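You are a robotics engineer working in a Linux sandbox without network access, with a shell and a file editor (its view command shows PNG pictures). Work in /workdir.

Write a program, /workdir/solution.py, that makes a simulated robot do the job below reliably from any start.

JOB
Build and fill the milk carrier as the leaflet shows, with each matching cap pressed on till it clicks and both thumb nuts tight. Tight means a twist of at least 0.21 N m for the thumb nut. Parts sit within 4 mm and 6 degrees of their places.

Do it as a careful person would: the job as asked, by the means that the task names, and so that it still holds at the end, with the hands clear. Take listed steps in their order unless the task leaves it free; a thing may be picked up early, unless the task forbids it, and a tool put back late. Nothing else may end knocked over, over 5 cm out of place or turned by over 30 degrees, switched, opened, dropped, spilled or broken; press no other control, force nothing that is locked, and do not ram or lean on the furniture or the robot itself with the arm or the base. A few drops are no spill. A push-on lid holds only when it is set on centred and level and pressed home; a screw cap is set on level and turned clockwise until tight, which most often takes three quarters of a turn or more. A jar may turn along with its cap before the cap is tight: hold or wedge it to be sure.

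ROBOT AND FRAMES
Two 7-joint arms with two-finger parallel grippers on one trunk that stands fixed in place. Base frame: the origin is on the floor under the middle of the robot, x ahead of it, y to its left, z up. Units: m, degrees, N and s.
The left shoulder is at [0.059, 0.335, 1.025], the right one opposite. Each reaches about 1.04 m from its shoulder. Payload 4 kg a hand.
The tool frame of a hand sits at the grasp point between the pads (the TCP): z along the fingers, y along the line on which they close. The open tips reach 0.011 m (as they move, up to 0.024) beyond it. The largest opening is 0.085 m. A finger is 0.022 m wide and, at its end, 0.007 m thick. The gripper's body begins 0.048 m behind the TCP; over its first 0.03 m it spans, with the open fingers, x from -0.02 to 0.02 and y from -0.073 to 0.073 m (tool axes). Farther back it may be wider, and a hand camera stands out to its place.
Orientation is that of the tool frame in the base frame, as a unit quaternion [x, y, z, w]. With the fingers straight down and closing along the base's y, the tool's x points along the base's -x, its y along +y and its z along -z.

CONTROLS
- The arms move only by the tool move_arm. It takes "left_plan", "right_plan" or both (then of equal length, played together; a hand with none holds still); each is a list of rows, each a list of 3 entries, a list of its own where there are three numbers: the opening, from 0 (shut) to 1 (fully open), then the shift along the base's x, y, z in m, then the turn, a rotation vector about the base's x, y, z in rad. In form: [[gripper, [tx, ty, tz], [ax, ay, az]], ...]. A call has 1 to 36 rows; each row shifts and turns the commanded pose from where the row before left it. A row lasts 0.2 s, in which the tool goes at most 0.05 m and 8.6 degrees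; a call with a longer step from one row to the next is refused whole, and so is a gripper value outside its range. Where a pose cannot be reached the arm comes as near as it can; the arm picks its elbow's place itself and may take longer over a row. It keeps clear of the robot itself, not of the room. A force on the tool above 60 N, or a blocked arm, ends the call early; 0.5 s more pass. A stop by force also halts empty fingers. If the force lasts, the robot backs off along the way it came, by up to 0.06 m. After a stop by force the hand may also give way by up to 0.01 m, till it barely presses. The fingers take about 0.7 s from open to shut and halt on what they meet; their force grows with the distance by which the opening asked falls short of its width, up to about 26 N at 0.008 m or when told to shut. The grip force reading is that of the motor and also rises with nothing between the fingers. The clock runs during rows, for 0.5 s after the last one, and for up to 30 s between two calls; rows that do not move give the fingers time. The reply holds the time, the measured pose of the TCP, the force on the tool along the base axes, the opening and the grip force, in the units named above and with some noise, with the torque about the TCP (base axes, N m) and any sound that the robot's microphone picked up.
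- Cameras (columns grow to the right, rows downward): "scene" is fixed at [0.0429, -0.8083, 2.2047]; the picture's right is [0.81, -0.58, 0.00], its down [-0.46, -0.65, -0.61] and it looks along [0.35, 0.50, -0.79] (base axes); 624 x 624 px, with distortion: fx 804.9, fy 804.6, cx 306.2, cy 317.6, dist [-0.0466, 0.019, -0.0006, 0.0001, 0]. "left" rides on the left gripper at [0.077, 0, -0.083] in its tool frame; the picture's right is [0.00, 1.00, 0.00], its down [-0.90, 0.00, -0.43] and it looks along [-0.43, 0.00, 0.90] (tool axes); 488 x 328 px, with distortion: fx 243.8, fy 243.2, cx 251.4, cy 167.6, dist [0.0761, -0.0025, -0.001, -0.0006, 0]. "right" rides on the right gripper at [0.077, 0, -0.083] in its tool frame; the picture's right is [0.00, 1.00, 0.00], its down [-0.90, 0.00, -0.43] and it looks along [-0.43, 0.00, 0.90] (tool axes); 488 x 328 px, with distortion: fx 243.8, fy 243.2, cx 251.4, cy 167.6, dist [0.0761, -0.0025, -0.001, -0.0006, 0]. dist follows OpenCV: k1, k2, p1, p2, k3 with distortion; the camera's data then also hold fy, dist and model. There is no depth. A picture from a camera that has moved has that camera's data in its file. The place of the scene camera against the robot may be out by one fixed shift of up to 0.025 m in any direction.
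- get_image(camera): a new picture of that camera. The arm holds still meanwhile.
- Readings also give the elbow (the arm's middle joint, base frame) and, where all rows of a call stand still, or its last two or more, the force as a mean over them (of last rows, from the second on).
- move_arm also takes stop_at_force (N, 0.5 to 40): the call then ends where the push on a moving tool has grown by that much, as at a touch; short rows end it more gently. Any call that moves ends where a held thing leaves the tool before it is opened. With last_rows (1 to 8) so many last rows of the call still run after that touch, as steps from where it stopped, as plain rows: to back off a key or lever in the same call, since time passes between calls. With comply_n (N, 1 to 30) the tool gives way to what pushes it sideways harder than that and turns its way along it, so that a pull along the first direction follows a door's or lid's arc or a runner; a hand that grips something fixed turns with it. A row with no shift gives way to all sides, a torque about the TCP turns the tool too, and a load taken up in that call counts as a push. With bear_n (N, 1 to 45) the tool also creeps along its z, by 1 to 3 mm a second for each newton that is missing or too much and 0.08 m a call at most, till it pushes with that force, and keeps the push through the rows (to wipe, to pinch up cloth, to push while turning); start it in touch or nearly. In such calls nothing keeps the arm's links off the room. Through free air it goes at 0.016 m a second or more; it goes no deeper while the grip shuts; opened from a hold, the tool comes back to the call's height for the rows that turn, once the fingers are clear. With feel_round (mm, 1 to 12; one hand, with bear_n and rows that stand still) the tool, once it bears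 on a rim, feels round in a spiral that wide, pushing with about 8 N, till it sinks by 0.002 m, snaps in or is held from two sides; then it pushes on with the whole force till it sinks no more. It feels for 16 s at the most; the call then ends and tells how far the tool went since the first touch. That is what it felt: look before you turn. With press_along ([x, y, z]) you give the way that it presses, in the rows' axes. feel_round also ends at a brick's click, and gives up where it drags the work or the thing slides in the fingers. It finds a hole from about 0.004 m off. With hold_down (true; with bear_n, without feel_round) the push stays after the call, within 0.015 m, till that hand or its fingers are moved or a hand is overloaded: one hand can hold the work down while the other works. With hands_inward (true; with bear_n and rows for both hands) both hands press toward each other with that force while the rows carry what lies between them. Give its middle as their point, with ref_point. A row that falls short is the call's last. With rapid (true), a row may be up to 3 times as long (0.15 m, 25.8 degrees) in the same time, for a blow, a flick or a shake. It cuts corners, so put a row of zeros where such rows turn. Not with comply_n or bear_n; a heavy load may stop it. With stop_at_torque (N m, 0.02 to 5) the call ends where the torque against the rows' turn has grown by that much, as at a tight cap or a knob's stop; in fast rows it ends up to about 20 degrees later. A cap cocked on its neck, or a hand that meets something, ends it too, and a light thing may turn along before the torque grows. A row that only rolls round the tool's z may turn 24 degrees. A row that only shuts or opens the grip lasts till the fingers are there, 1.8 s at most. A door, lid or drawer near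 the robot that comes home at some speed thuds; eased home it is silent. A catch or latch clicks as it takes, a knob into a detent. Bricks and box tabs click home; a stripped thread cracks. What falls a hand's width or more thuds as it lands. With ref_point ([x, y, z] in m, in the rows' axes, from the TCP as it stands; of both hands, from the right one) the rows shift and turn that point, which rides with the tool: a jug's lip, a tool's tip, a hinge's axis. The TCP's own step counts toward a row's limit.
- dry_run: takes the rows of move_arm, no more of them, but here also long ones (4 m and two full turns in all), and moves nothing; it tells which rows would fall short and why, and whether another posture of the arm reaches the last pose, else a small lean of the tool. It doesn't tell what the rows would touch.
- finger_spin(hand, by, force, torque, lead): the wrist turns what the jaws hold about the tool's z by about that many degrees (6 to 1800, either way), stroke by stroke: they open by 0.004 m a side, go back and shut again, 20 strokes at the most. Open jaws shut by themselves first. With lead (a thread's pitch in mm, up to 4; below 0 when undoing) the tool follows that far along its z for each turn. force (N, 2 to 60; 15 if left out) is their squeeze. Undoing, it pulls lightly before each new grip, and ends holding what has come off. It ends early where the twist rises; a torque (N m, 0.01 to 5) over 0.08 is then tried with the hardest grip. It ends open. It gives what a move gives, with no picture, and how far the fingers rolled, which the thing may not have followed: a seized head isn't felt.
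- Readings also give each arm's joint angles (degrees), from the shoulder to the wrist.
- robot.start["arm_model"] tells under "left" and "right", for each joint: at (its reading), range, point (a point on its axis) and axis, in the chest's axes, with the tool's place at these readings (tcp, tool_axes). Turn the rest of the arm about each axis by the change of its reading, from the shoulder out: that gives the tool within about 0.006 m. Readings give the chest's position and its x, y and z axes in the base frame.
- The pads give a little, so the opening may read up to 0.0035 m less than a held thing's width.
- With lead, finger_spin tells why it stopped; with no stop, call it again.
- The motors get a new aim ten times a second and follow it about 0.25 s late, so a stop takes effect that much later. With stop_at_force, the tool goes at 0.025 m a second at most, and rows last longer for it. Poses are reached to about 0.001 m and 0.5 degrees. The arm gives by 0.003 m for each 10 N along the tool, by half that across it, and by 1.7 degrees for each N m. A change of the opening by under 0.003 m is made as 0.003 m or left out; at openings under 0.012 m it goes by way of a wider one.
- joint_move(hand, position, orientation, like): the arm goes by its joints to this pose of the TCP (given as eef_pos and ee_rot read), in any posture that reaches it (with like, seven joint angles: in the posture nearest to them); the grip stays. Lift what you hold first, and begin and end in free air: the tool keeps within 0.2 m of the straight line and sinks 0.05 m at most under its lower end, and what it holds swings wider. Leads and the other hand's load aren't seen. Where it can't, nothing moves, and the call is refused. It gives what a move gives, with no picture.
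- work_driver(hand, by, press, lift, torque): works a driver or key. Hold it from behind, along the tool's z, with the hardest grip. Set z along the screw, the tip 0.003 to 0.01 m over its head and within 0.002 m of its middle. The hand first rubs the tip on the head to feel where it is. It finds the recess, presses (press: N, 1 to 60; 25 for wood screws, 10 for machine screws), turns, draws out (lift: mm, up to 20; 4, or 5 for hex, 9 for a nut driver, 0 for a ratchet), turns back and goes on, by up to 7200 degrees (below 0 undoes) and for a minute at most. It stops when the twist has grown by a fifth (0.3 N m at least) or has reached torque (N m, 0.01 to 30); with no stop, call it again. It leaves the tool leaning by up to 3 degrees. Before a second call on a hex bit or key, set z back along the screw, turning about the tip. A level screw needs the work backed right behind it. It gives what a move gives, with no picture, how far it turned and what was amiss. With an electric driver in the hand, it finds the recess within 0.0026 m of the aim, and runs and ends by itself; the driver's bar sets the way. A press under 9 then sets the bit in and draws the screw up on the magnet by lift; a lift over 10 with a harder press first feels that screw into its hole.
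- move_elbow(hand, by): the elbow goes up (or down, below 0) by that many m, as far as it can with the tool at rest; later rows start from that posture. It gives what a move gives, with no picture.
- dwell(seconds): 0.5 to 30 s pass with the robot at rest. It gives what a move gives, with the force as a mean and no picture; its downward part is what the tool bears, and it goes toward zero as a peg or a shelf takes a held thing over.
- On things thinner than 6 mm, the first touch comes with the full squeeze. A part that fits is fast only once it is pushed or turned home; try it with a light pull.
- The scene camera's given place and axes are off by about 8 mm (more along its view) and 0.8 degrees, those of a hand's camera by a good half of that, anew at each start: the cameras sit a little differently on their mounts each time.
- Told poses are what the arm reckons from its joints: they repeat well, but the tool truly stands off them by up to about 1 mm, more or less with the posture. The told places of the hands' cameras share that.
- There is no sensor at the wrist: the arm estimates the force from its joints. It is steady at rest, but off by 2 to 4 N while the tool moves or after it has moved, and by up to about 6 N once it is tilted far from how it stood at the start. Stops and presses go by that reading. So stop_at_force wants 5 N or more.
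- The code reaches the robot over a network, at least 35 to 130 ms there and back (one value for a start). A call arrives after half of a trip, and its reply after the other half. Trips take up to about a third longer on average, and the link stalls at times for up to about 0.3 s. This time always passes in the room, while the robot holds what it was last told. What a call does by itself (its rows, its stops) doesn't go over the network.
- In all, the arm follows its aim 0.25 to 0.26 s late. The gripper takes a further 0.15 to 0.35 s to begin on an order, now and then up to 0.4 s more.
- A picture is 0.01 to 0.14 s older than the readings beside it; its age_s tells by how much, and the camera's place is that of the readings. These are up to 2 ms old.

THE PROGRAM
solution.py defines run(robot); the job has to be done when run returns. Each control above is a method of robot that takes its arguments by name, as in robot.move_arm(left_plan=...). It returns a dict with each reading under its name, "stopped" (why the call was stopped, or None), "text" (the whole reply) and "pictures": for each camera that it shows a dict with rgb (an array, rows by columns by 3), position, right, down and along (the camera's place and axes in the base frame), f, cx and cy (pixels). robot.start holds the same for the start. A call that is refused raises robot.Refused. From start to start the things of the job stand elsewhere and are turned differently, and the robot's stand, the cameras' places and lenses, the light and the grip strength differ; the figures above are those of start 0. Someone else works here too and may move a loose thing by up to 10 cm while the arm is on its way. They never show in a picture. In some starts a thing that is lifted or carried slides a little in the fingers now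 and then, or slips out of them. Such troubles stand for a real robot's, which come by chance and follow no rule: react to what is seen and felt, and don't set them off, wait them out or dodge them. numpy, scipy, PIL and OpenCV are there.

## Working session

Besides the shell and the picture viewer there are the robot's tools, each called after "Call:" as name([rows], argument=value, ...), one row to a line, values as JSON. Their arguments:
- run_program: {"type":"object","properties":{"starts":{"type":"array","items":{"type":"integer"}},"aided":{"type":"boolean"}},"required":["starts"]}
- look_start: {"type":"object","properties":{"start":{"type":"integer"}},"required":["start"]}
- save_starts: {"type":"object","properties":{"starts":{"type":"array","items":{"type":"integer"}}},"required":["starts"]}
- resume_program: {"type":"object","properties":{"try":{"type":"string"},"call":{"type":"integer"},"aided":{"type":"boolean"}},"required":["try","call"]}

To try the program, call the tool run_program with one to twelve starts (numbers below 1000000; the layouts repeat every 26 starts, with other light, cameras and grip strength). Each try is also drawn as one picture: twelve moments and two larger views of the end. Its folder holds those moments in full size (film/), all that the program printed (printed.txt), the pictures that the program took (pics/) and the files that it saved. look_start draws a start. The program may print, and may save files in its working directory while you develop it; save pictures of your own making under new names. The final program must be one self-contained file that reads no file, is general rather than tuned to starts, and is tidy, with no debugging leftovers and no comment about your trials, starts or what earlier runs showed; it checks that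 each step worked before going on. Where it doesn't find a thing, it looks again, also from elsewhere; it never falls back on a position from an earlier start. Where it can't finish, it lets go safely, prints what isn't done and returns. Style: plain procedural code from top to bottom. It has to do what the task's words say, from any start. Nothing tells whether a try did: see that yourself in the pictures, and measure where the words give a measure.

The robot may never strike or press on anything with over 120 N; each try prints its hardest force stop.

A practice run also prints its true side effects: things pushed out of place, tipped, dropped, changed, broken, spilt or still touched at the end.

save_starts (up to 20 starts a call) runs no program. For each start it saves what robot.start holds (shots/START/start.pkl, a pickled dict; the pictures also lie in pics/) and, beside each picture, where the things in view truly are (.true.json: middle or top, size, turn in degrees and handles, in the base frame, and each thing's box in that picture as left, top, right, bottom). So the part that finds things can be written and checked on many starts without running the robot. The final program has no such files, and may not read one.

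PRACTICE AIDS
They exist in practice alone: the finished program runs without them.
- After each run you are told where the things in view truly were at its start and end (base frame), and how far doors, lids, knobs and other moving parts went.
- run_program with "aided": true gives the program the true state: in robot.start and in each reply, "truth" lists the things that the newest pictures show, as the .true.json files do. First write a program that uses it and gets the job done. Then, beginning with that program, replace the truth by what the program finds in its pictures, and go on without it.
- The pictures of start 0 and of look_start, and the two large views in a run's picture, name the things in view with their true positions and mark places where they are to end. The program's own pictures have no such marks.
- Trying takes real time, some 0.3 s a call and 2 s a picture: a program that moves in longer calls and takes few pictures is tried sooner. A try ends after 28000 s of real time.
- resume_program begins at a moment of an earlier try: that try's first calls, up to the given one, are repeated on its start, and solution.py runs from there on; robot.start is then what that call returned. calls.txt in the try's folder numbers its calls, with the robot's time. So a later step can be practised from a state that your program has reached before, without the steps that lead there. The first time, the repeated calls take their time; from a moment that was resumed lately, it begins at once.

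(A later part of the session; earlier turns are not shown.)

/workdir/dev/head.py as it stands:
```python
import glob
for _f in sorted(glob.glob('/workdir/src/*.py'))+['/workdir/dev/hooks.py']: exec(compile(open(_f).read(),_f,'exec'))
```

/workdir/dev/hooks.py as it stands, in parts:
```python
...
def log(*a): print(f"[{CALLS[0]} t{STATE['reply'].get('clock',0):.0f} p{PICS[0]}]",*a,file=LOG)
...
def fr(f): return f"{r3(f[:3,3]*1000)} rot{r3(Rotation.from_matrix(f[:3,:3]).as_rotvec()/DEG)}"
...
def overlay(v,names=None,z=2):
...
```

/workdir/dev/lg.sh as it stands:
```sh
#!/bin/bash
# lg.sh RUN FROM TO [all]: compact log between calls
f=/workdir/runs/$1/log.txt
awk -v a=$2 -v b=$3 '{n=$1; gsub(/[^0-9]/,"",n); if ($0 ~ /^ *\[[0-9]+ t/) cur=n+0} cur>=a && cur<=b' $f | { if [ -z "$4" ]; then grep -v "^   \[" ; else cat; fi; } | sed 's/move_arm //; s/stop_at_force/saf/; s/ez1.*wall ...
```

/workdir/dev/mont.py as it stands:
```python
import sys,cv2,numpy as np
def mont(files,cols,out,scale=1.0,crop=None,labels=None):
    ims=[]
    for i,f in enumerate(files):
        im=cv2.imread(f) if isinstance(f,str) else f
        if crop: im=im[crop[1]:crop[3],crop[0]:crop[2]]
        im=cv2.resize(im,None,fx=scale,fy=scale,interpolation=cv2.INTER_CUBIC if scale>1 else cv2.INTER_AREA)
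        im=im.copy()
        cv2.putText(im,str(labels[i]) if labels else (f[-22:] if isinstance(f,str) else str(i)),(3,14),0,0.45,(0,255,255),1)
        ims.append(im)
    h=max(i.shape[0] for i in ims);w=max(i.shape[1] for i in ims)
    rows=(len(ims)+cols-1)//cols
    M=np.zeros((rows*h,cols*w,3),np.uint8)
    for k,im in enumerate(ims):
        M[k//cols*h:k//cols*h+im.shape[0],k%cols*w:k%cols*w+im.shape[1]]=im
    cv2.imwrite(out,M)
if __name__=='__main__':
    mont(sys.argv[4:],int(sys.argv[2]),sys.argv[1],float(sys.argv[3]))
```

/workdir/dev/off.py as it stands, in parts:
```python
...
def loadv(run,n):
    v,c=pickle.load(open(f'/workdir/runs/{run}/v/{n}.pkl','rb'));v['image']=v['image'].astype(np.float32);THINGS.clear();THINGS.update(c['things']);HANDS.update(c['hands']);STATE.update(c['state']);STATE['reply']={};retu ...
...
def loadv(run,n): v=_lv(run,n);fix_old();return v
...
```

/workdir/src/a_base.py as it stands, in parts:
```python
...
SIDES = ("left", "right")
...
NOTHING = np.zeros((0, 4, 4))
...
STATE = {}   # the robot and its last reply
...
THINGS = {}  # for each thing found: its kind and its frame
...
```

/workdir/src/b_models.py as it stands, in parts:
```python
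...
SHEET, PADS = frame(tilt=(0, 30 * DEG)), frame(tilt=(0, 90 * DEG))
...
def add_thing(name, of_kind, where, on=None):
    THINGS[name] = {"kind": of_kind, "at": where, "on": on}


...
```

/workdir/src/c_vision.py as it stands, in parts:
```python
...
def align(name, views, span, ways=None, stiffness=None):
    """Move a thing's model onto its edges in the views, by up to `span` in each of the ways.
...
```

Call:
run_program(starts=[26,27,28,41,42,29,30,31], aided=true)

```text
start 26: the program ran to its end; ended at 881 s after 522 calls; force stops 0; side effects: carry cap3 on the floor; picture: runs/022_start26/film.png
truly, at the start (base frame, m): carrier floor middle [0.697, 0.019, 0.844], turned -92.0 degrees; end board middle [0.756, 0.425, 0.835], turned -91.0 degrees; side board middle [0.753, 0.334, 0.78], turned -1.0 degrees; short divider middle [0.751, 0.228, 0.775], turned -91.0 degrees; freezer block middle [0.607, -0.35, 0.792], turned 117.0 degrees; end board middle [0.754, 0.377, 0.835], turned -91.0 degrees; side board middle [0.752, 0.3, 0.78], turned -1.0 degrees; short divider middle [0.75, 0.196, 0.775], turned -91.0 degrees; freezer block middle [0.765, -0.275, 0.792], turned -89.0 degrees; long divider middle [0.751, 0.264, 0.775], turned -1.0 degrees; handle bar middle [0.826, 0.037, 0.748], turned -89.0 degrees; plain milk bottle middle [0.693, -0.352, 0.81], turned 51.0 degrees; cacao milk bottle middle [0.706, -0.207, 0.81], turned 111.0 degrees; cacao milk bottle middle [0.617, -0.241, 0.81], turned 54.0 degrees; plain milk bottle middle [0.804, -0.158, 0.81], turned -90.0 degrees; thumb nut middle [0.549, -0.106, 0.748], turned -88.0 degrees
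truly, at the end (base frame, m): carrier floor middle [0.605, 0.023, 0.844], turned -86.0 degrees; end board middle [0.598, 0.111, 0.833], turned 94.0 degrees; side board middle [0.674, 0.028, 0.792], turned -86.0 degrees; short divider middle [0.606, 0.005, 0.787], turned -87.0 degrees; freezer block middle [0.569, 0.023, 0.809], turned 94.0 degrees; end board middle [0.611, -0.065, 0.833], turned -86.0 degrees; side board middle [0.535, 0.018, 0.792], turned -86.0 degrees; short divider middle [0.603, 0.041, 0.787], turned -90.0 degrees; freezer block middle [0.639, 0.025, 0.809], turned -90.0 degrees; long divider middle [0.604, 0.023, 0.787], turned -86.0 degrees; handle bar middle [0.796, 0.033, 0.748], turned -77.0 degrees; plain milk bottle middle [0.643, -0.025, 0.827], turned 117.0 degrees; cacao milk bottle middle [0.636, 0.077, 0.827], turned 164.0 degrees; cacao milk bottle middle [0.57, -0.029, 0.827], turned 130.0 degrees; plain milk bottle middle [0.565, 0.071, 0.827], turned -40.0 degrees; thumb nut middle [0.523, 0.3, 0.748], turned -44.0 degrees
FA bottle 4 303
TROUBLE 311 the bottle was not found again
FA bottle 4 315
FS bottle 3 353
FS bottle 2 427
DROP bottle 2 439 z 50
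FS bottle 2 444
DROP cap 1 461 z 236
FS cap 1 466
FA cap 1 473
TROUBLE 486 the cap was not found again
FA cap 1 492
TROUBLE 504 the cap was not found again
FA cap 1 510
TROUBLE 522 the cap was not found again
Not finished: the cap was not found again. Not in place: 4 x cap, 1 x bar, 2 x nut. The thumb nuts are not known to be tight.
[522] [127] 110 wall 0.22

start 27: the program ran to its end; ended at 421 s after 290 calls; force stops 0; side effects: none; picture: runs/022_start27/film.png
truly, at the start (base frame, m): carrier floor middle [0.714, -0.01, 0.844], turned -94.0 degrees; end board middle [0.765, 0.395, 0.835], turned -95.0 degrees; side board middle [0.757, 0.304, 0.78], turned -5.0 degrees; short divider middle [0.749, 0.198, 0.775], turned -95.0 degrees; freezer block middle [0.537, 0.012, 0.792], turned -137.0 degrees; end board middle [0.761, 0.347, 0.835], turned -95.0 degrees; side board middle [0.755, 0.27, 0.78], turned -5.0 degrees; short divider middle [0.746, 0.167, 0.775], turned -95.0 degrees; freezer block middle [0.756, -0.21, 0.792], turned 126.0 degrees; long divider middle [0.752, 0.234, 0.775], turned -5.0 degrees; handle bar middle [0.861, -0.057, 0.748], turned -92.0 degrees; plain milk bottle middle [0.632, -0.219, 0.81], turned -82.0 degrees; cacao milk bottle middle [0.566, -0.312, 0.81], turned 36.0 degrees; cacao milk bottle middle [0.806, -0.325, 0.81], turned -79.0 degrees; plain milk bottle middle [0.644, -0.402, 0.81], turned -4.0 degrees; thumb nut middle [0.569, 0.09, 0.748], turned -23.0 degrees
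truly, at the end (base frame, m): carrier floor middle [0.714, -0.01, 0.844], turned -94.0 degrees; end board middle [0.765, 0.395, 0.835], turned -95.0 degrees; side board middle [0.757, 0.304, 0.78], turned -5.0 degrees; short divider middle [0.749, 0.198, 0.775], turned -95.0 degrees; freezer block middle [0.537, 0.012, 0.792], turned -137.0 degrees; end board middle [0.761, 0.347, 0.835], turned -95.0 degrees; side board middle [0.755, 0.27, 0.78], turned -5.0 degrees; short divider middle [0.746, 0.167, 0.775], turned -95.0 degrees; freezer block middle [0.756, -0.21, 0.792], turned 126.0 degrees; long divider middle [0.752, 0.234, 0.775], turned -5.0 degrees; handle bar middle [0.861, -0.057, 0.748], turned -92.0 degrees; plain milk bottle middle [0.632, -0.219, 0.81], turned -82.0 degrees; cacao milk bottle middle [0.566, -0.312, 0.81], turned 36.0 degrees; cacao milk bottle middle [0.806, -0.325, 0.81], turned -79.0 degrees; plain milk bottle middle [0.644, -0.402, 0.81], turned -4.0 degrees; thumb nut middle [0.569, 0.09, 0.748], turned -23.0 degrees
TROUBLE 105 some of the parts were not found
TROUBLE 162 some of the parts were not found
TROUBLE 226 some of the parts were not found
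TROUBLE 289 some of the parts were not found
Not finished: some of the parts were not found. Not in place: 2 x end board, 1 x long divider, 2 x side board, 2 x short divider, 2 x block, 4 x bottle, 4 x cap, 1 x bar, 2 x nut. The thumb nuts are not known to be tight.
[290] [79] 57 wall 0.12

start 28: the program ran to its end; ended at 1447 s after 709 calls; force stops 0; side effects: none; picture: runs/022_start28/film.png
truly, at the start (base frame, m): carrier floor middle [0.709, -0.08, 0.844], turned -89.0 degrees; end board middle [0.696, 0.335, 0.835], turned -88.0 degrees; side board middle [0.699, 0.244, 0.78], turned 2.0 degrees; short divider middle [0.703, 0.139, 0.775], turned -88.0 degrees; freezer block middle [0.574, -0.255, 0.792], turned 35.0 degrees; end board middle [0.698, 0.287, 0.835], turned -88.0 degrees; side board middle [0.701, 0.21, 0.78], turned 2.0 degrees; short divider middle [0.704, 0.107, 0.775], turned -88.0 degrees; freezer block middle [0.683, -0.357, 0.792], turned 18.0 degrees; long divider middle [0.702, 0.175, 0.775], turned 2.0 degrees; handle bar middle [0.882, -0.102, 0.748], turned -93.0 degrees; plain milk bottle middle [0.77, -0.306, 0.81], turned -171.0 degrees; cacao milk bottle middle [0.675, -0.448, 0.81], turned 50.0 degrees; cacao milk bottle middle [0.574, -0.391, 0.81], turned -102.0 degrees; plain milk bottle middle [0.559, -0.495, 0.81], turned 145.0 degrees; thumb nut middle [0.503, -0.208, 0.748], turned 30.0 degrees
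truly, at the end (base frame, m): carrier floor middle [0.603, -0.066, 0.844], turned -86.0 degrees; end board middle [0.609, -0.154, 0.833], turned -86.0 degrees; side board middle [0.672, -0.062, 0.792], turned -86.0 degrees; short divider middle [0.604, -0.084, 0.787], turned -86.0 degrees; freezer block middle [0.638, -0.064, 0.809], turned 94.0 degrees; end board middle [0.597, 0.022, 0.833], turned 94.0 degrees; side board middle [0.535, -0.071, 0.792], turned -86.0 degrees; short divider middle [0.602, -0.049, 0.787], turned -86.0 degrees; freezer block middle [0.568, -0.069, 0.809], turned 94.0 degrees; long divider middle [0.603, -0.067, 0.787], turned -86.0 degrees; handle bar middle [0.603, -0.067, 0.924], turned -86.0 degrees; plain milk bottle middle [0.565, -0.019, 0.827], turned -105.0 degrees; cacao milk bottle middle [0.635, -0.013, 0.827], turned 159.0 degrees; cacao milk bottle middle [0.572, -0.12, 0.827], turned -7.0 degrees; plain milk bottle middle [0.642, -0.114, 0.827], turned -138.0 degrees; thumb nut middle [0.611, -0.174, 0.94], turned 34.0 degrees
FA cap 3 442
TROUBLE 463 the right arm was held up: fell short
FA cap 3 481
[709] [120] 96 wall 0.08

start 41: the program ran to its end; ended at 1228 s after 570 calls; force stops 0; side effects: none; picture: runs/022_start41/film.png
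truly, at the start (base frame, m): carrier floor middle [0.624, 0.441, 0.844], turned -45.0 degrees; end board middle [0.356, 0.735, 0.835], turned -44.0 degrees; side board middle [0.421, 0.672, 0.78], turned 46.0 degrees; short divider middle [0.497, 0.598, 0.775], turned -44.0 degrees; freezer block middle [0.578, 0.31, 0.792], turned -149.0 degrees; end board middle [0.39, 0.702, 0.835], turned -44.0 degrees; side board middle [0.445, 0.648, 0.78], turned 46.0 degrees; short divider middle [0.519, 0.575, 0.775], turned -44.0 degrees; freezer block middle [0.666, 0.151, 0.792], turned -158.0 degrees; long divider middle [0.471, 0.623, 0.775], turned 46.0 degrees; handle bar middle [0.698, 0.601, 0.748], turned -49.0 degrees; plain milk bottle middle [0.743, 0.2, 0.81], turned 163.0 degrees; cacao milk bottle middle [0.937, 0.211, 0.81], turned -48.0 degrees; cacao milk bottle middle [0.782, 0.067, 0.81], turned -141.0 degrees; plain milk bottle middle [0.873, 0.394, 0.81], turned -179.0 degrees; thumb nut middle [0.692, 0.274, 0.748], turned -35.0 degrees
truly, at the end (base frame, m): carrier floor middle [0.624, 0.441, 0.844], turned -45.0 degrees; end board middle [0.562, 0.503, 0.833], turned 135.0 degrees; side board middle [0.673, 0.49, 0.792], turned -45.0 degrees; short divider middle [0.637, 0.429, 0.787], turned -45.0 degrees; freezer block middle [0.598, 0.416, 0.809], turned -45.0 degrees; end board middle [0.686, 0.378, 0.833], turned -45.0 degrees; side board middle [0.575, 0.393, 0.792], turned -45.0 degrees; short divider middle [0.611, 0.453, 0.787], turned -45.0 degrees; freezer block middle [0.65, 0.465, 0.809], turned -45.0 degrees; handle bar middle [0.624, 0.441, 0.924], turned -45.0 degrees; cacao milk bottle middle [0.634, 0.381, 0.827],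 turned -49.0 degrees; cacao milk bottle middle [0.613, 0.502, 0.827], turned -157.0 degrees; plain milk bottle middle [0.563, 0.452, 0.827], turned -74.0 degrees; thumb nut middle [0.701, 0.364, 0.94], turned -36.0 degrees; thumb nut middle [0.548, 0.517, 0.94], turned -37.0 degrees; green cap middle [0.563, 0.452, 0.893], turned -163.0 degrees
[570] [99] 68 wall 0.11

start 42: the program ran to its end; ended at 731 s after 466 calls; force stops 0; side effects: none; picture: runs/022_start42/film.png
truly, at the start (base frame, m): carrier floor middle [0.703, -0.08, 0.844], turned -90.0 degrees; end board middle [0.747, 0.322, 0.835], turned -92.0 degrees; side board middle [0.744, 0.231, 0.78], turned -2.0 degrees; short divider middle [0.74, 0.125, 0.775], turned -92.0 degrees; freezer block middle [0.544, -0.058, 0.792], turned -81.0 degrees; end board middle [0.745, 0.274, 0.835], turned -92.0 degrees; side board middle [0.742, 0.197, 0.78], turned -2.0 degrees; short divider middle [0.739, 0.093, 0.775], turned -92.0 degrees; freezer block middle [0.784, -0.379, 0.792], turned -34.0 degrees; long divider middle [0.741, 0.161, 0.775], turned -2.0 degrees; handle bar middle [0.824, -0.184, 0.748], turned 92.0 degrees; plain milk bottle middle [0.833, -0.468, 0.81], turned -127.0 degrees; cacao milk bottle middle [0.747, -0.297, 0.81], turned 73.0 degrees; cacao milk bottle middle [0.694, -0.376, 0.81], turned -177.0 degrees; plain milk bottle middle [0.554, -0.409, 0.81], turned 178.0 degrees; thumb nut middle [0.572, -0.307, 0.748], turned -45.0 degrees
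truly, at the end (base frame, m): carrier floor middle [0.603, -0.08, 0.844], turned -86.0 degrees; end board middle [0.609, -0.169, 0.833], turned -86.0 degrees; side board middle [0.672, -0.077, 0.792], turned -86.0 degrees; short divider middle [0.604, -0.099, 0.787], turned -86.0 degrees; freezer block middle [0.638, -0.079, 0.809], turned -86.0 degrees; end board middle [0.598, 0.008, 0.833], turned 94.0 degrees; side board middle [0.535, -0.085, 0.792], turned -86.0 degrees; short divider middle [0.602, -0.063, 0.787], turned -86.0 degrees; freezer block middle [0.784, -0.379, 0.792], turned -34.0 degrees; long divider middle [0.603, -0.081, 0.787], turned -87.0 degrees; handle bar middle [0.773, -0.193, 0.748], turned 111.0 degrees; plain milk bottle middle [0.833, -0.468, 0.81], turned -127.0 degrees; cacao milk bottle middle [0.747, -0.297, 0.81], turned 73.0 degrees; cacao milk bottle middle [0.694, -0.376, 0.81], turned -177.0 degrees; plain milk bottle middle [0.554, -0.409, 0.81], turned 178.0 degrees; thumb nut middle [0.572, -0.307, 0.748], turned -45.0 degrees
FA nut 1 301
FA nut 1 305
FA nut 1 309
FA nut 1 313
FA nut 1 317
FA nut 1 321
FA nut 1 325
FA nut 1 329
FA nut 1 333
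FA nut 1 337
TROUBLE 339 the block could not be seated
FA nut 1 343
FA nut 1 347
FA nut 1 351
FA nut 1 355
FA nut 1 359
FA nut 1 363
FA nut 1 367
FA nut 1 371
FA nut 1 375
FA nut 1 379
TROUBLE 381 the block could not be seated
FA nut 1 385
FA nut 1 389
FA nut 1 393
FA nut 1 397
FA nut 1 401
FA nut 1 405
FA nut 1 409
FA nut 1 413
FA nut 1 417
FA nut 1 421
TROUBLE 423 the block could not be seated
FA nut 1 427
FA nut 1 431
FA nut 1 435
FA nut 1 439
FA nut 1 443
FA nut 1 447
FA nut 1 451
FA nut 1 455
FA nut 1 459
FA nut 1 463
TROUBLE 465 the block could not be seated
Not finished: the block could not be seated. Not in place: 1 x block, 4 x bottle, 4 x cap, 1 x bar, 2 x nut. The thumb nuts are not known to be tight.
[466] [143] 74 wall 0.14

start 29: the program ran to its end; ended at 500 s after 363 calls; force stops 0; side effects: none; picture: runs/022_start29/film.png
truly, at the start (base frame, m): carrier floor middle [0.718, -0.091, 0.844], turned -86.0 degrees; end board middle [0.705, 0.333, 0.835], turned -102.0 degrees; side board middle [0.687, 0.244, 0.78], turned -12.0 degrees; short divider middle [0.665, 0.14, 0.775], turned -102.0 degrees; freezer block middle [0.679, -0.439, 0.792], turned 2.0 degrees; end board middle [0.695, 0.286, 0.835], turned -102.0 degrees; side board middle [0.68, 0.211, 0.78], turned -12.0 degrees; short divider middle [0.659, 0.109, 0.775], turned -102.0 degrees; freezer block middle [0.517, -0.092, 0.792], turned -112.0 degrees; long divider middle [0.672, 0.176, 0.775], turned -12.0 degrees; handle bar middle [0.854, -0.038, 0.748], turned -97.0 degrees; plain milk bottle middle [0.627, -0.284, 0.81], turned 5.0 degrees; cacao milk bottle middle [0.77, -0.391, 0.81], turned -37.0 degrees; cacao milk bottle middle [0.582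, -0.395, 0.81], turned 68.0 degrees; plain milk bottle middle [0.521, -0.486, 0.81], turned -41.0 degrees; thumb nut middle [0.582, -0.119, 0.748], turned 149.0 degrees
truly, at the end (base frame, m): carrier floor middle [0.604, -0.07, 0.844], turned -86.0 degrees; end board middle [0.601, 0.001, 0.846], turned 94.0 degrees; side board middle [0.687, 0.244, 0.78], turned -12.0 degrees; short divider middle [0.665, 0.14, 0.775], turned -102.0 degrees; freezer block middle [0.679, -0.439, 0.792], turned 2.0 degrees; end board middle [0.611, -0.157, 0.833], turned -86.0 degrees; side board middle [0.68, 0.211, 0.78], turned -12.0 degrees; short divider middle [0.659, 0.109, 0.775], turned -102.0 degrees; freezer block middle [0.524, 0.383, 0.792], turned 0.0 degrees; long divider middle [0.672, 0.175, 0.775], turned -12.0 degrees; handle bar middle [0.826, -0.031, 0.748], turned -109.0 degrees; plain milk bottle middle [0.627, -0.284, 0.81], turned 5.0 degrees; cacao milk bottle middle [0.77, -0.391, 0.81], turned -37.0 degrees; cacao milk bottle middle [0.582, -0.395, 0.81], turned 68.0 degrees; plain milk bottle middle [0.521, -0.486, 0.81], turned -41.0 degrees; thumb nut middle [0.684, -0.358, 0.748], turned 73.0 degrees
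WD 272
WD 355
PA 359
TROUBLE 359 there is no free spot for the end board
PA 359
TROUBLE 359 there is no free spot for the end board
PA 359
TROUBLE 359 there is no free spot for the end board
PA 359
TROUBLE 359 there is no free spot for the end board
Not finished: there is no free spot for the end board. Not in place: 1 x end board, 1 x long divider, 2 x side board, 2 x short divider, 2 x block, 4 x bottle, 4 x cap, 1 x bar, 2 x nut. The thumb nuts are not known to be tight.
[363] [47] 62 wall 0.14

start 30: the program ran to its end; ended at 203 s after 113 calls; force stops 0; side effects: none; picture: runs/022_start30/film.png
truly, at the start (base frame, m): carrier floor middle [0.703, -0.03, 0.844], turned -90.0 degrees; end board middle [0.712, 0.362, 0.835], turned -90.0 degrees; side board middle [0.712, 0.271, 0.78], turned 0.0 degrees; short divider middle [0.712, 0.165, 0.775], turned -90.0 degrees; freezer block middle [0.876, -0.352, 0.792], turned 8.0 degrees; end board middle [0.712, 0.314, 0.835], turned -90.0 degrees; side board middle [0.712, 0.237, 0.78], turned 0.0 degrees; short divider middle [0.712, 0.133, 0.775], turned -90.0 degrees; freezer block middle [0.548, -0.04, 0.792], turned 99.0 degrees; long divider middle [0.712, 0.201, 0.775], turned 0.0 degrees; handle bar middle [0.848, -0.032, 0.748], turned -85.0 degrees; plain milk bottle middle [0.71, -0.242, 0.81], turned 12.0 degrees; cacao milk bottle middle [0.532, -0.351, 0.81], turned -94.0 degrees; cacao milk bottle middle [0.735, -0.329, 0.81], turned 101.0 degrees; plain milk bottle middle [0.857, -0.214, 0.81], turned -87.0 degrees; thumb nut middle [0.621, -0.232, 0.748], turned -72.0 degrees
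truly, at the end (base frame, m): carrier floor middle [0.604, -0.039, 0.844], turned -86.0 degrees; end board middle [0.712, 0.362, 0.835], turned -90.0 degrees; side board middle [0.712, 0.271, 0.78], turned 0.0 degrees; short divider middle [0.712, 0.165, 0.775], turned -90.0 degrees; freezer block middle [0.876, -0.352, 0.792], turned 8.0 degrees; end board middle [0.712, 0.314, 0.835], turned -90.0 degrees; side board middle [0.712, 0.237, 0.78], turned 0.0 degrees; short divider middle [0.712, 0.133, 0.775], turned -90.0 degrees; freezer block middle [0.645, -0.41, 0.792], turned 60.0 degrees; long divider middle [0.712, 0.201, 0.775], turned 0.0 degrees; handle bar middle [0.848, -0.032, 0.748], turned -85.0 degrees; plain milk bottle middle [0.71, -0.242, 0.81], turned 12.0 degrees; cacao milk bottle middle [0.532, -0.351, 0.81], turned -94.0 degrees; cacao milk bottle middle [0.735, -0.329, 0.81], turned 101.0 degrees; plain milk bottle middle [0.857, -0.214, 0.81], turned -87.0 degrees; thumb nut middle [0.621, -0.232, 0.748], turned -72.0 degrees
TROUBLE 111 the block could not be moved to a better place
TROUBLE 113 the block could not be moved to a better place
TROUBLE 113 the block could not be moved to a better place
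TROUBLE 113 the block could not be moved to a better place
Not finished: the block could not be moved to a better place. Not in place: 2 x end board, 1 x long divider, 2 x side board, 2 x short divider, 2 x block, 4 x bottle, 4 x cap, 1 x bar, 2 x nut. The thumb nuts are not known to be tight.
[113] [28] 38 wall 0.13

start 31: the program ran to its end; ended at 159 s after 74 calls; force stops 0; side effects: none; picture: runs/022_start31/film.png
truly, at the start (base frame, m): carrier floor middle [0.697, 0.038, 0.844], turned -95.0 degrees; end board middle [0.75, 0.464, 0.835], turned -89.0 degrees; side board middle [0.752, 0.373, 0.78], turned 1.0 degrees; short divider middle [0.754, 0.267, 0.775], turned -89.0 degrees; freezer block middle [0.547, -0.142, 0.792], turned -133.0 degrees; end board middle [0.751, 0.416, 0.835], turned -89.0 degrees; side board middle [0.753, 0.339, 0.78], turned 1.0 degrees; short divider middle [0.755, 0.235, 0.775], turned -89.0 degrees; freezer block middle [0.793, -0.359, 0.792], turned 179.0 degrees; long divider middle [0.753, 0.303, 0.775], turned 1.0 degrees; handle bar middle [0.863, -0.011, 0.748], turned -90.0 degrees; plain milk bottle middle [0.564, -0.256, 0.81], turned 41.0 degrees; cacao milk bottle middle [0.68, -0.274, 0.81], turned 78.0 degrees; cacao milk bottle middle [0.887, -0.249, 0.81], turned -128.0 degrees; plain milk bottle middle [0.581, -0.344, 0.81], turned -75.0 degrees; thumb nut middle [0.707, -0.173, 0.748], turned -141.0 degrees
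truly, at the end (base frame, m): carrier floor middle [0.697, 0.038, 0.844], turned -95.0 degrees; end board middle [0.75, 0.464, 0.835], turned -89.0 degrees; side board middle [0.752, 0.373, 0.78], turned 1.0 degrees; short divider middle [0.754, 0.267, 0.775], turned -89.0 degrees; freezer block middle [0.547, -0.142, 0.792], turned -133.0 degrees; end board middle [0.751, 0.416, 0.835], turned -89.0 degrees; side board middle [0.753, 0.339, 0.78], turned 1.0 degrees; short divider middle [0.755, 0.235, 0.775], turned -89.0 degrees; freezer block middle [0.793, -0.359, 0.792], turned 179.0 degrees; long divider middle [0.753, 0.303, 0.775], turned 1.0 degrees; handle bar middle [0.863, -0.011, 0.748], turned -90.0 degrees; plain milk bottle middle [0.564, -0.256, 0.81], turned 41.0 degrees; cacao milk bottle middle [0.68, -0.274, 0.81], turned 78.0 degrees; cacao milk bottle middle [0.887, -0.249, 0.81], turned -128.0 degrees; plain milk bottle middle [0.581, -0.344, 0.81], turned -75.0 degrees; thumb nut middle [0.707, -0.173, 0.748], turned -141.0 degrees
TROUBLE 52 the right arm was held up: fell short
TROUBLE 59 the right arm was held up: fell short
TROUBLE 66 the right arm was held up: fell short
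TROUBLE 73 the right arm was held up: fell short
Not finished: the right arm was held up: fell short. Not in place: 2 x end board, 1 x long divider, 2 x side board, 2 x short divider, 2 x block, 4 x bottle, 4 x cap, 1 x bar, 2 x nut. The thumb nuts are not known to be tight.
[74] [15] 42 wall 0.2
```

```bash
cd /workdir; dev/lg.sh 022_start26 290 320 | cut -c1-150; echo ...; dev/lg.sh 022_start26 340 360 a| cut -c1-150
```

```text
[291 t489 p69] took True
[293 t495 p70] align floor [70] 0.003 share 0.61 d [-0.2,4,0] rot[0,0,-0.1]
[295 t498 p70] steered [0,0.3,-0.1] rot[-0.3,-0.1,-0.3]
[296 t503 p70] part [0.3,0.7,1] rot[0.1,0,-0.2]
[297 t505 p70] part [0.3,0.7,1] rot[0.1,0,-0.2]
[300 t507 p71] align floor [71] 0.003 share 0.59 d [0.6,0.8,0] rot[0,0,0.3]
[300 t507 p71] align block 2 [71] 0.003 share 0.56 d [-1.1,-0.9,0] rot[0,0,-0.1]
[301 t509 p71] CHECKPOINT 301 seated block
[301 t509 p71] SEAT block [-35.5,0,0] rot[0,0,0]
[301 t509 p71] TAKE block 1 right 23.4 grip [-2.1,0,101.1] rot[179.8,0,7.9] to [568.8,25,756] rot[0,0,4.3]
[303 t513 p72] FIND AGAIN bottle 4
[305 t515 p73] search bottle 2 [] 0.1s
[307 t518 p74] search bottle 2 [] 0.1s
[309 t523 p75] search bottle 2 [] 0.4s
[311 t526 p76] search bottle 2 [] 0.4s
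[311 t526 p76] TROUBLE the bottle was not found again
[311 t526 p76] CHECKPOINT 311 trouble
[313 t532 p76] CHECKPOINT 313 room
[313 t532 p76] SEAT block [-35.5,0,0] rot[0,0,0]
[313 t532 p76] TAKE block 1 right 23.4 grip [-2.1,0,101.1] rot[179.8,0,7.9] to [568.8,25,756] rot[0,0,4.3]
[315 t534 p77] FIND AGAIN bottle 4
[317 t536 p78] search bottle 2 [[694,-347]] 0.1s
[317 t536 p78] took False
[317 t536 p78] TAKE block 1 right 23.4 grip [-2.1,0,101.1] rot[179.8,0,7.9] to [568.8,25,756] rot[0,0,4.3]
...
   [340 t578] right 10 {'saf': 8} pos[699.3,-203.5,886.6] F[1.3,-0.4,2.2] op46.7 j7 -17.6   
   [341 t579] right 2 {} pos[699.3,-203.3,887.1] F[1.8,-1.5,2.6] op32.8 j7 -17.8   
   [342 t580] right 3 {'saf': 20} pos[699.1,-203.5,898.2] F[1.1,-0.6,-4] op32.8 j7 -17   
[342 t580 p84] took True
   [343 t586] right 25 {} pos[635,75.4,997.5] F[1.1,0.2,-4.3] op32.5 j7 34.5   
[344 t586 p85] align floor [85] 0.003 share 0.71 d [-2.2,-4.5,0] rot[0,0,0]
   [345 t589] right 2 {'saf': 8} pos[634,70.6,997.4] F[1.6,1.1,-4.3] op32.5 j7 34.3   
   [346 t590] right 1 {'saf': 8} pos[633.7,72.1,996.7] F[1.2,0.3,-5] op32.5 j7 34.5   
   [347 t591] right 1 {'saf': 8} pos[633.4,71.2,997.2] F[1.2,-0.2,-5.2] op32.5 j7 33.9   
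   [348 t592] right 1 {'saf': 8} pos[633.2,71.3,996.6] F[1.3,-0.3,-5.2] op32.5 j7 33.9   
[348 t592 p85] steered [0.3,-0.2,-0.5] rot[0,-0.1,-0.2]
   [349 t597] right 25 {'saf': 8} pos[633.6,70.9,910.4] F[1.3,-1.4,-2.5] op32.5 j7 31.2  stopped in row 25 
[349 t597 p85] part [-0.5,-0.1,7.3] rot[0.2,0.2,0]
   [350 t598] right 6 {'saf': 10} pos[634,71,910.4] F[1.2,-1.2,-2.5] op32.5 j7 31.5  stopped in row 4 
[350 t598 p85] part [-0.2,-0.2,7.3] rot[0.3,0.1,0]
   [351 t600] right 2 {} pos[634,71,910.5] F[0.9,-1.3,-0.7] op46.7 j7 31.5   
   [352 t601] right 5 {} pos[632,61.2,949.3] F[1.1,-0.1,-0.1] op46.7 j7 32.5   
[353 t601 p86] align floor [86] 0.003 share 0.64 d [-1.1,0.5,0] rot[0,0,-0.3]
[353 t601 p86] align bottle 3 [86] 0.003 share 0.39 d [2.6,0.4,0] rot[0,0,0]
[353 t601 p86] FIND SETTLED bottle 3
   [354 t604] right 5 {} pos[571.3,75.3,980.9] F[1.3,-0.2,0.2] op0 j7 20.9   
   [356 t607] right 12 {} pos[434,-288.6,1099.5] F[0.5,-0.4,1] op0 j7 3.1   
   [357 t608] left 6 {} pos[544.5,76.2,996.9] F[-0.3,-0.4,1.2] op0 j7 43.8   
   [358 t610] left 2 {} pos[571.1,65.9,980.4] F[0.2,0.4,-0.2] op0 j7 52.2   
[359 t610 p88] align bottle 3 [86,87,88] 0.003 share 0.61 d [-0.7,3.4,0] rot[0,0,0]
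[359 t610 p88] align bottle 3 [86,87,88] 0.003 share 0.58 d [-0.6,0.4,0] rot[0,0,0]
[359 t610 p88] align bottle 3 [86,87,88] 0.003 share 0.52 d [0.3,-1,0] rot[0,0,0]
[359 t610 p88] align bottle 3 [86,87,88] 0.003 share 0.57 d [0.1,0.3,0] rot[0,0,0]
[359 t610 p88] align bottle 3 [86,87,88] 0.003 share 0.50 d [-3.1,1.9,0] rot[0,0,0]
[359 t610 p88] align bottle 3 [86,87,88] 0.003 share 0.55 d [0.5,0.7,0] rot[0,0,0]
[359 t610 p88] align bottle 3 [86,87,88] 0.003 share 0.49 d [0.1,0.5,0] rot[0,0,0]
[359 t610 p88] align bottle 3 [86,87,88] 0.003 share 0.41 d [0,0,0] rot[0,0,0]
[359 t610 p88] settled [630,72,756] rot[0,0,63.7] 2s
[359 t610 p88] TAKE bottle 3 left 23.5 grip [0.5,2,146.5] rot[107.1,-139.6,4.7] to [633.4,77.1,756] rot[0,0,48.7]
   [360 t615] left 7 {} pos[626.2,75.5,941.8] F[0.6,-0.5,-0.1] op47.6 j7 24.4   
```

View /workdir/runs/022_start26/film.png

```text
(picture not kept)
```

```bash
cd /workdir; for r in 26 27 28 29 30 31 41 42; do echo $r $(grep -h mounts runs/02[12]_start$r/log.txt | cut -c1-150); done; sed -n 1,40p runs/022_start26/log.txt | cut -c1-170
```

```text
26 [17 t35 p7] mounts [[0.7, 2.0, -1.8, -0.7, 0.2, 5.8], [-0.5, 4.1, 2.9, -1.8, -1.2, -4.4]] [22 t37 p7] mounts [[0.6, 2.0, -1.8, -0.9, 0.7, 4.1], [-8.9, 4.0, 2.8, -1.9, 19.9, -3.5]]
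27 [18 t38 p7] mounts [[2.9, -1.4, 2.6, 7.0, -2.6, -0.3], [1.5, -5.3, -10.9, -2.8, 0.1, -2.3]] [25 t44 p7] mounts [[3.4, -1.4, 2.6, 7.0, -3.7, 13.1], [10.5, -5.2, -10.8, -1.9, -20.9, 7.3]]
28 [17 t35 p7] mounts [[0.4, 0.5, 5.2, -2.3, -5.2, -0.9], [0.5, -1.0, 11.2, -4.7, 7.3, -5.8]] [23 t38 p7] mounts [[0.4, 0.5, 5.2, -2.2, -5.3, 1.8], [0.7, -1.0, 11.2, -4.0, 6.3, -2.8]]
29 [27 t42 p7] mounts [[7.1, -1.9, -3.6, -0.3, -15.9, 7.2], [0.3, -1.2, 3.6, -1.1, 0.3, 2.2]]
30 [25 t43 p7] mounts [[-1.1, -2.9, -3.7, 10.2, 0.9, -10.0], [-2.9, -0.0, -8.3, -5.5, 8.3, -17.6]]
31 [23 t40 p7] mounts [[-0.3, 0.5, -0.6, -2.4, 1.7, -6.8], [-0.3, -2.8, 3.3, 6.7, -0.8, -8.0]]
41 [10 t21 p4] mounts [[-3.3, -0.2, -2.1, 0.1, 0.6, 9.3], [0.0, -0.0, -0.0, -0.0, -0.0, 0.0]] [16 t24 p4] mounts [[-3.4, -0.3, -2.1, -0.3, 0.4, 3.5], [-0.0, -0.0, 0.0, -0.0, -0.0, -0.0]]
42 [18 t38 p7] mounts [[0.1, 5.7, 3.3, -8.0, 1.4, 7.7], [0.8, 1.9, -6.1, -6.6, -3.5, 0.2]] [23 t40 p7] mounts [[0.0, 5.8, 3.3, -7.6, 1.4, 6.1], [0.8, 1.8, -6.3, -6.5, -3.5, -1.7]]
   [1 t5] move_arm left 20 {} pos[384.6, 135.1, 1100.5] F[0.8, 0.0, 1.0] op0.0 j7 2.0 ez1.44   
   [2 t10] move_arm right 24 {} pos[433.6, -288.2, 1100.6] F[2.3, 0.0, 0.9] op0.0 j7 3.7 ez1.44   
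   [3 t11] move_arm left 3 {} pos[485.3, 79.7, 1091.0] F[0.1, -1.2, -0.3] op0.0 j7 -0.4 ez1.44   
   [4 t13] move_arm left 4 {} pos[586.4, 24.5, 1081.3] F[0.9, -0.9, -1.7] op0.0 j7 -1.9 ez1.41   
[5 t13 p1] search floor 1 [[699.0, 19.0]] 0.3s
   [6 t15] move_arm left 6 {} pos[611.5, -13.1, 1047.7] F[0.6, 0.1, -1.3] op0.0 j7 36.6 ez1.35   
   [7 t17] move_arm left 6 {} pos[633.0, -45.2, 1019.8] F[0.2, 0.8, -1.2] op0.0 j7 67.2 ez1.30   
   [9 t19] move_arm left 9 {} pos[660.8, 20.8, 1030.5] F[-1.7, -1.2, 0.1] op0.0 j7 12.1 ez1.36   
   [10 t20] move_arm left 3 {} pos[666.9, 35.8, 1032.6] F[0.1, -1.6, 0.1] op0.0 j7 -1.5 ez1.38   
   [12 t22] move_arm left 6 {} pos[689.9, 77.3, 1025.1] F[-0.4, 0.8, 0.5] op0.0 j7 -39.0 ez1.33   
   [13 t24] move_arm left 6 {} pos[710.1, 111.9, 1018.9] F[0.5, -1.0, -1.0] op0.0 j7 -68.7 ez1.30   
   [15 t26] move_arm left 7 {} pos[502.1, 126.6, 1070.8] F[1.3, -1.6, 2.0] op0.0 j7 -25.0 ez1.43   
   [16 t28] move_arm left 5 {} pos[384.0, 135.3, 1100.6] F[-0.1, -0.1, -0.9] op0.0 j7 2.0 ez1.45   
   [17 t31] move_arm right 10 {} pos[714.7, -71.3, 1018.7] F[-0.2, -0.9, 1.4] op0.0 j7 -76.6 ez1.27   
   [19 t34] move_arm right 12 {} pos[666.9, 1.9, 1032.8] F[1.6, -0.5, 1.2] op0.0 j7 -16.7 ez1.35   
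   [21 t37] move_arm right 12 {} pos[630.3, 81.2, 1018.9] F[-0.1, -0.5, 1.1] op0.0 j7 63.0 ez1.25   
[22 t37 p7] mounts [[0.6, 2.0, -1.8, -0.9, 0.7, 4.1], [-8.9, 4.0, 2.8, -1.9, 19.9, -3.5]]
[22 t37 p7] search rack 1 [[751.0, 264.0]] 7.2s
   [23 t50] move_arm right 14 {} pos[433.1, -288.3, 1100.4] F[2.3, -0.5, 0.9] op0.0 j7 2.6 ez1.45   
   [24 t51] move_arm left 3 {} pos[508.4, 153.1, 1089.3] F[-0.2, -1.1, 1.8] op0.0 j7 -2.8 ez1.44   
   [25 t52] move_arm left 3 {} pos[590.5, 165.6, 1081.3] F[0.3, -0.4, 0.2] op0.0 j7 -7.6 ez1.43   
   [27 t55] move_arm left 4 {} pos[623.2, 320.6, 1082.5] F[0.4, -0.2, -0.3] op0.0 j7 19.3 ez1.43   
   [28 t56] move_arm left 3 {} pos[639.0, 399.6, 1082.1] F[-0.5, -0.5, 0.2] op0.0 j7 30.9 ez1.42   
[29 t56 p9] search table 1 [[483.0, 580.0]] 2.4s
   [30 t60] move_arm left 3 {} pos[586.4, 459.5, 1081.7] F[0.7, -1.4, -1.1] op0.0 j7 25.6 ez1.43 wall 0.22  
   [32 t62] move_arm left 4 {} pos[693.4, 430.5, 1071.5] F[0.8, 0.7, 0.6] op0.0 j7 22.0 ez1.41 wall 0.22  
   [34 t65] move_arm left 6 {} pos[693.8, 169.6, 1071.5] F[0.1, -0.6, 0.8] op0.0 j7 -19.4 ez1.40 wall 0.33  
   [35 t66] move_arm left 3 {} pos[693.5, 82.1, 1071.2] F[0.3, -1.6, 0.8] op0.0 j7 -28.3 ez1.39 wall 0.38  
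   [37 t69] move_arm left 9 {} pos[385.0, 134.9, 1100.2] F[1.0, -1.2, -0.2] op0.0 j7 0.9 ez1.45 wall 0.24  
   [38 t72] move_arm right 8 {} pos[547.7, -19.2, 1081.5] F[2.1, -0.5, 0.9] op0.0 j7 -61.4 ez1.40 wall 0.86  
   [40 t74] move_arm right 8 {} pos[695.0, -269.2, 1071.6] F[0.5, -0.3, 2.3] op0.0 j7 -31.8 ez1.40 wall 0.97  
   [42 t76] move_arm right 5 {} pos[548.6, -319.3, 1081.7] F[2.5, -0.9, 1.8] op0.0 j7 -14.8 ez1.44 wall 0.97  
[43 t76 p15] search leaflet 1 [[907.0, 75.0]] 3.8s
[43 t76 p15] search block 2 [[608.0, -350.0], [766.0, -276.0]] 0.8s
[43 t76 p15] search bottle 4 [[805.0, -158.0], [619.0, -242.0], [707.0, -207.0], [695.0, -353.0]] 1.2s
[43 t76 p15] search bar 1 [[826.0, 38.0]] 5.4s
[43 t76 p15] search cap 4 [[559.0, 475.0], [574.0, 223.0], [546.0, 65.0], [598.0, 344.0]] 1.1s
[43 t76 p15] search nut 2 [[549.0, -107.0], [524.0, -174.0]] 0.8s
[44 t92 p15] CHECKPOINT 44 survey
[44 t92 p15] SET ASIDE cap 3
```

```bash
cd /workdir; cat > dev/e25.py <<'EOF'
import sys;args=sys.argv[1:];exec(open('/workdir/dev/off.py').read())
def calviews(run):
    n=int([l for l in open(f'/workdir/runs/{run}/log.txt') if 'mounts' in l][0].split()[2][1:-1])
    V=[loadv(run,k) for k in range(1,n+1)]
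    return [v for v in V if v['camera'] in STATE['sides']]
if __name__=='__main__':
  ims=[]
  for run in args:
    V=calviews(run)
    for side in SIDES:
        own=[v for v in V if v['camera']==side]
        if not own: continue
        b=dict(own[0],image=np.mean([e['image'] for e in own],axis=0),hand=NOTHING)
        add_thing('pads','pads',b['tool']@PADS)
        im0=overlay(b,['pads'],4)
        r=align('pads',[b],0.012,np.eye(6)[:2]);print(run,side,len(own),r[0],fr(np.linalg.inv(b['tool']@PADS)@THINGS['pads']['at']))
        ims.append(overlay(b,['pads'],4)[4*190:4*328,4*205:4*300]);del THINGS['pads']
  mont(ims,4,'/tmp/m.png',1)
EOF
OMP_NUM_THREADS=1 python3 dev/e25.py 021_start26 022_start26 021_start27 022_start27
```

```text
021_start26 left 4 0.99 [-3.8, -0.7, 0.0] rot[0.0, 0.0, 0.0]
021_start26 right 3 0.71 [-7.8, 7.3, 0.0] rot[-0.0, -0.0, 0.0]
022_start26 left 4 0.99 [-3.8, -0.6, -0.0] rot[0.0, -0.0, 0.0]
022_start26 right 3 0.68 [-7.7, 7.3, 0.0] rot[-0.0, -0.0, -0.0]
021_start27 left 3 1.0 [4.2, -2.6, -0.0] rot[0.0, 0.0, 0.0]
021_start27 right 4 0.61 [1.8, -1.3, -0.0] rot[0.0, 0.0, -0.0]
022_start27 left 3 1.0 [4.2, -2.6, 0.0] rot[0.0, -0.0, -0.0]
022_start27 right 4 0.65 [1.8, -1.4, -0.0] rot[0.0, -0.0, -0.0]
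```

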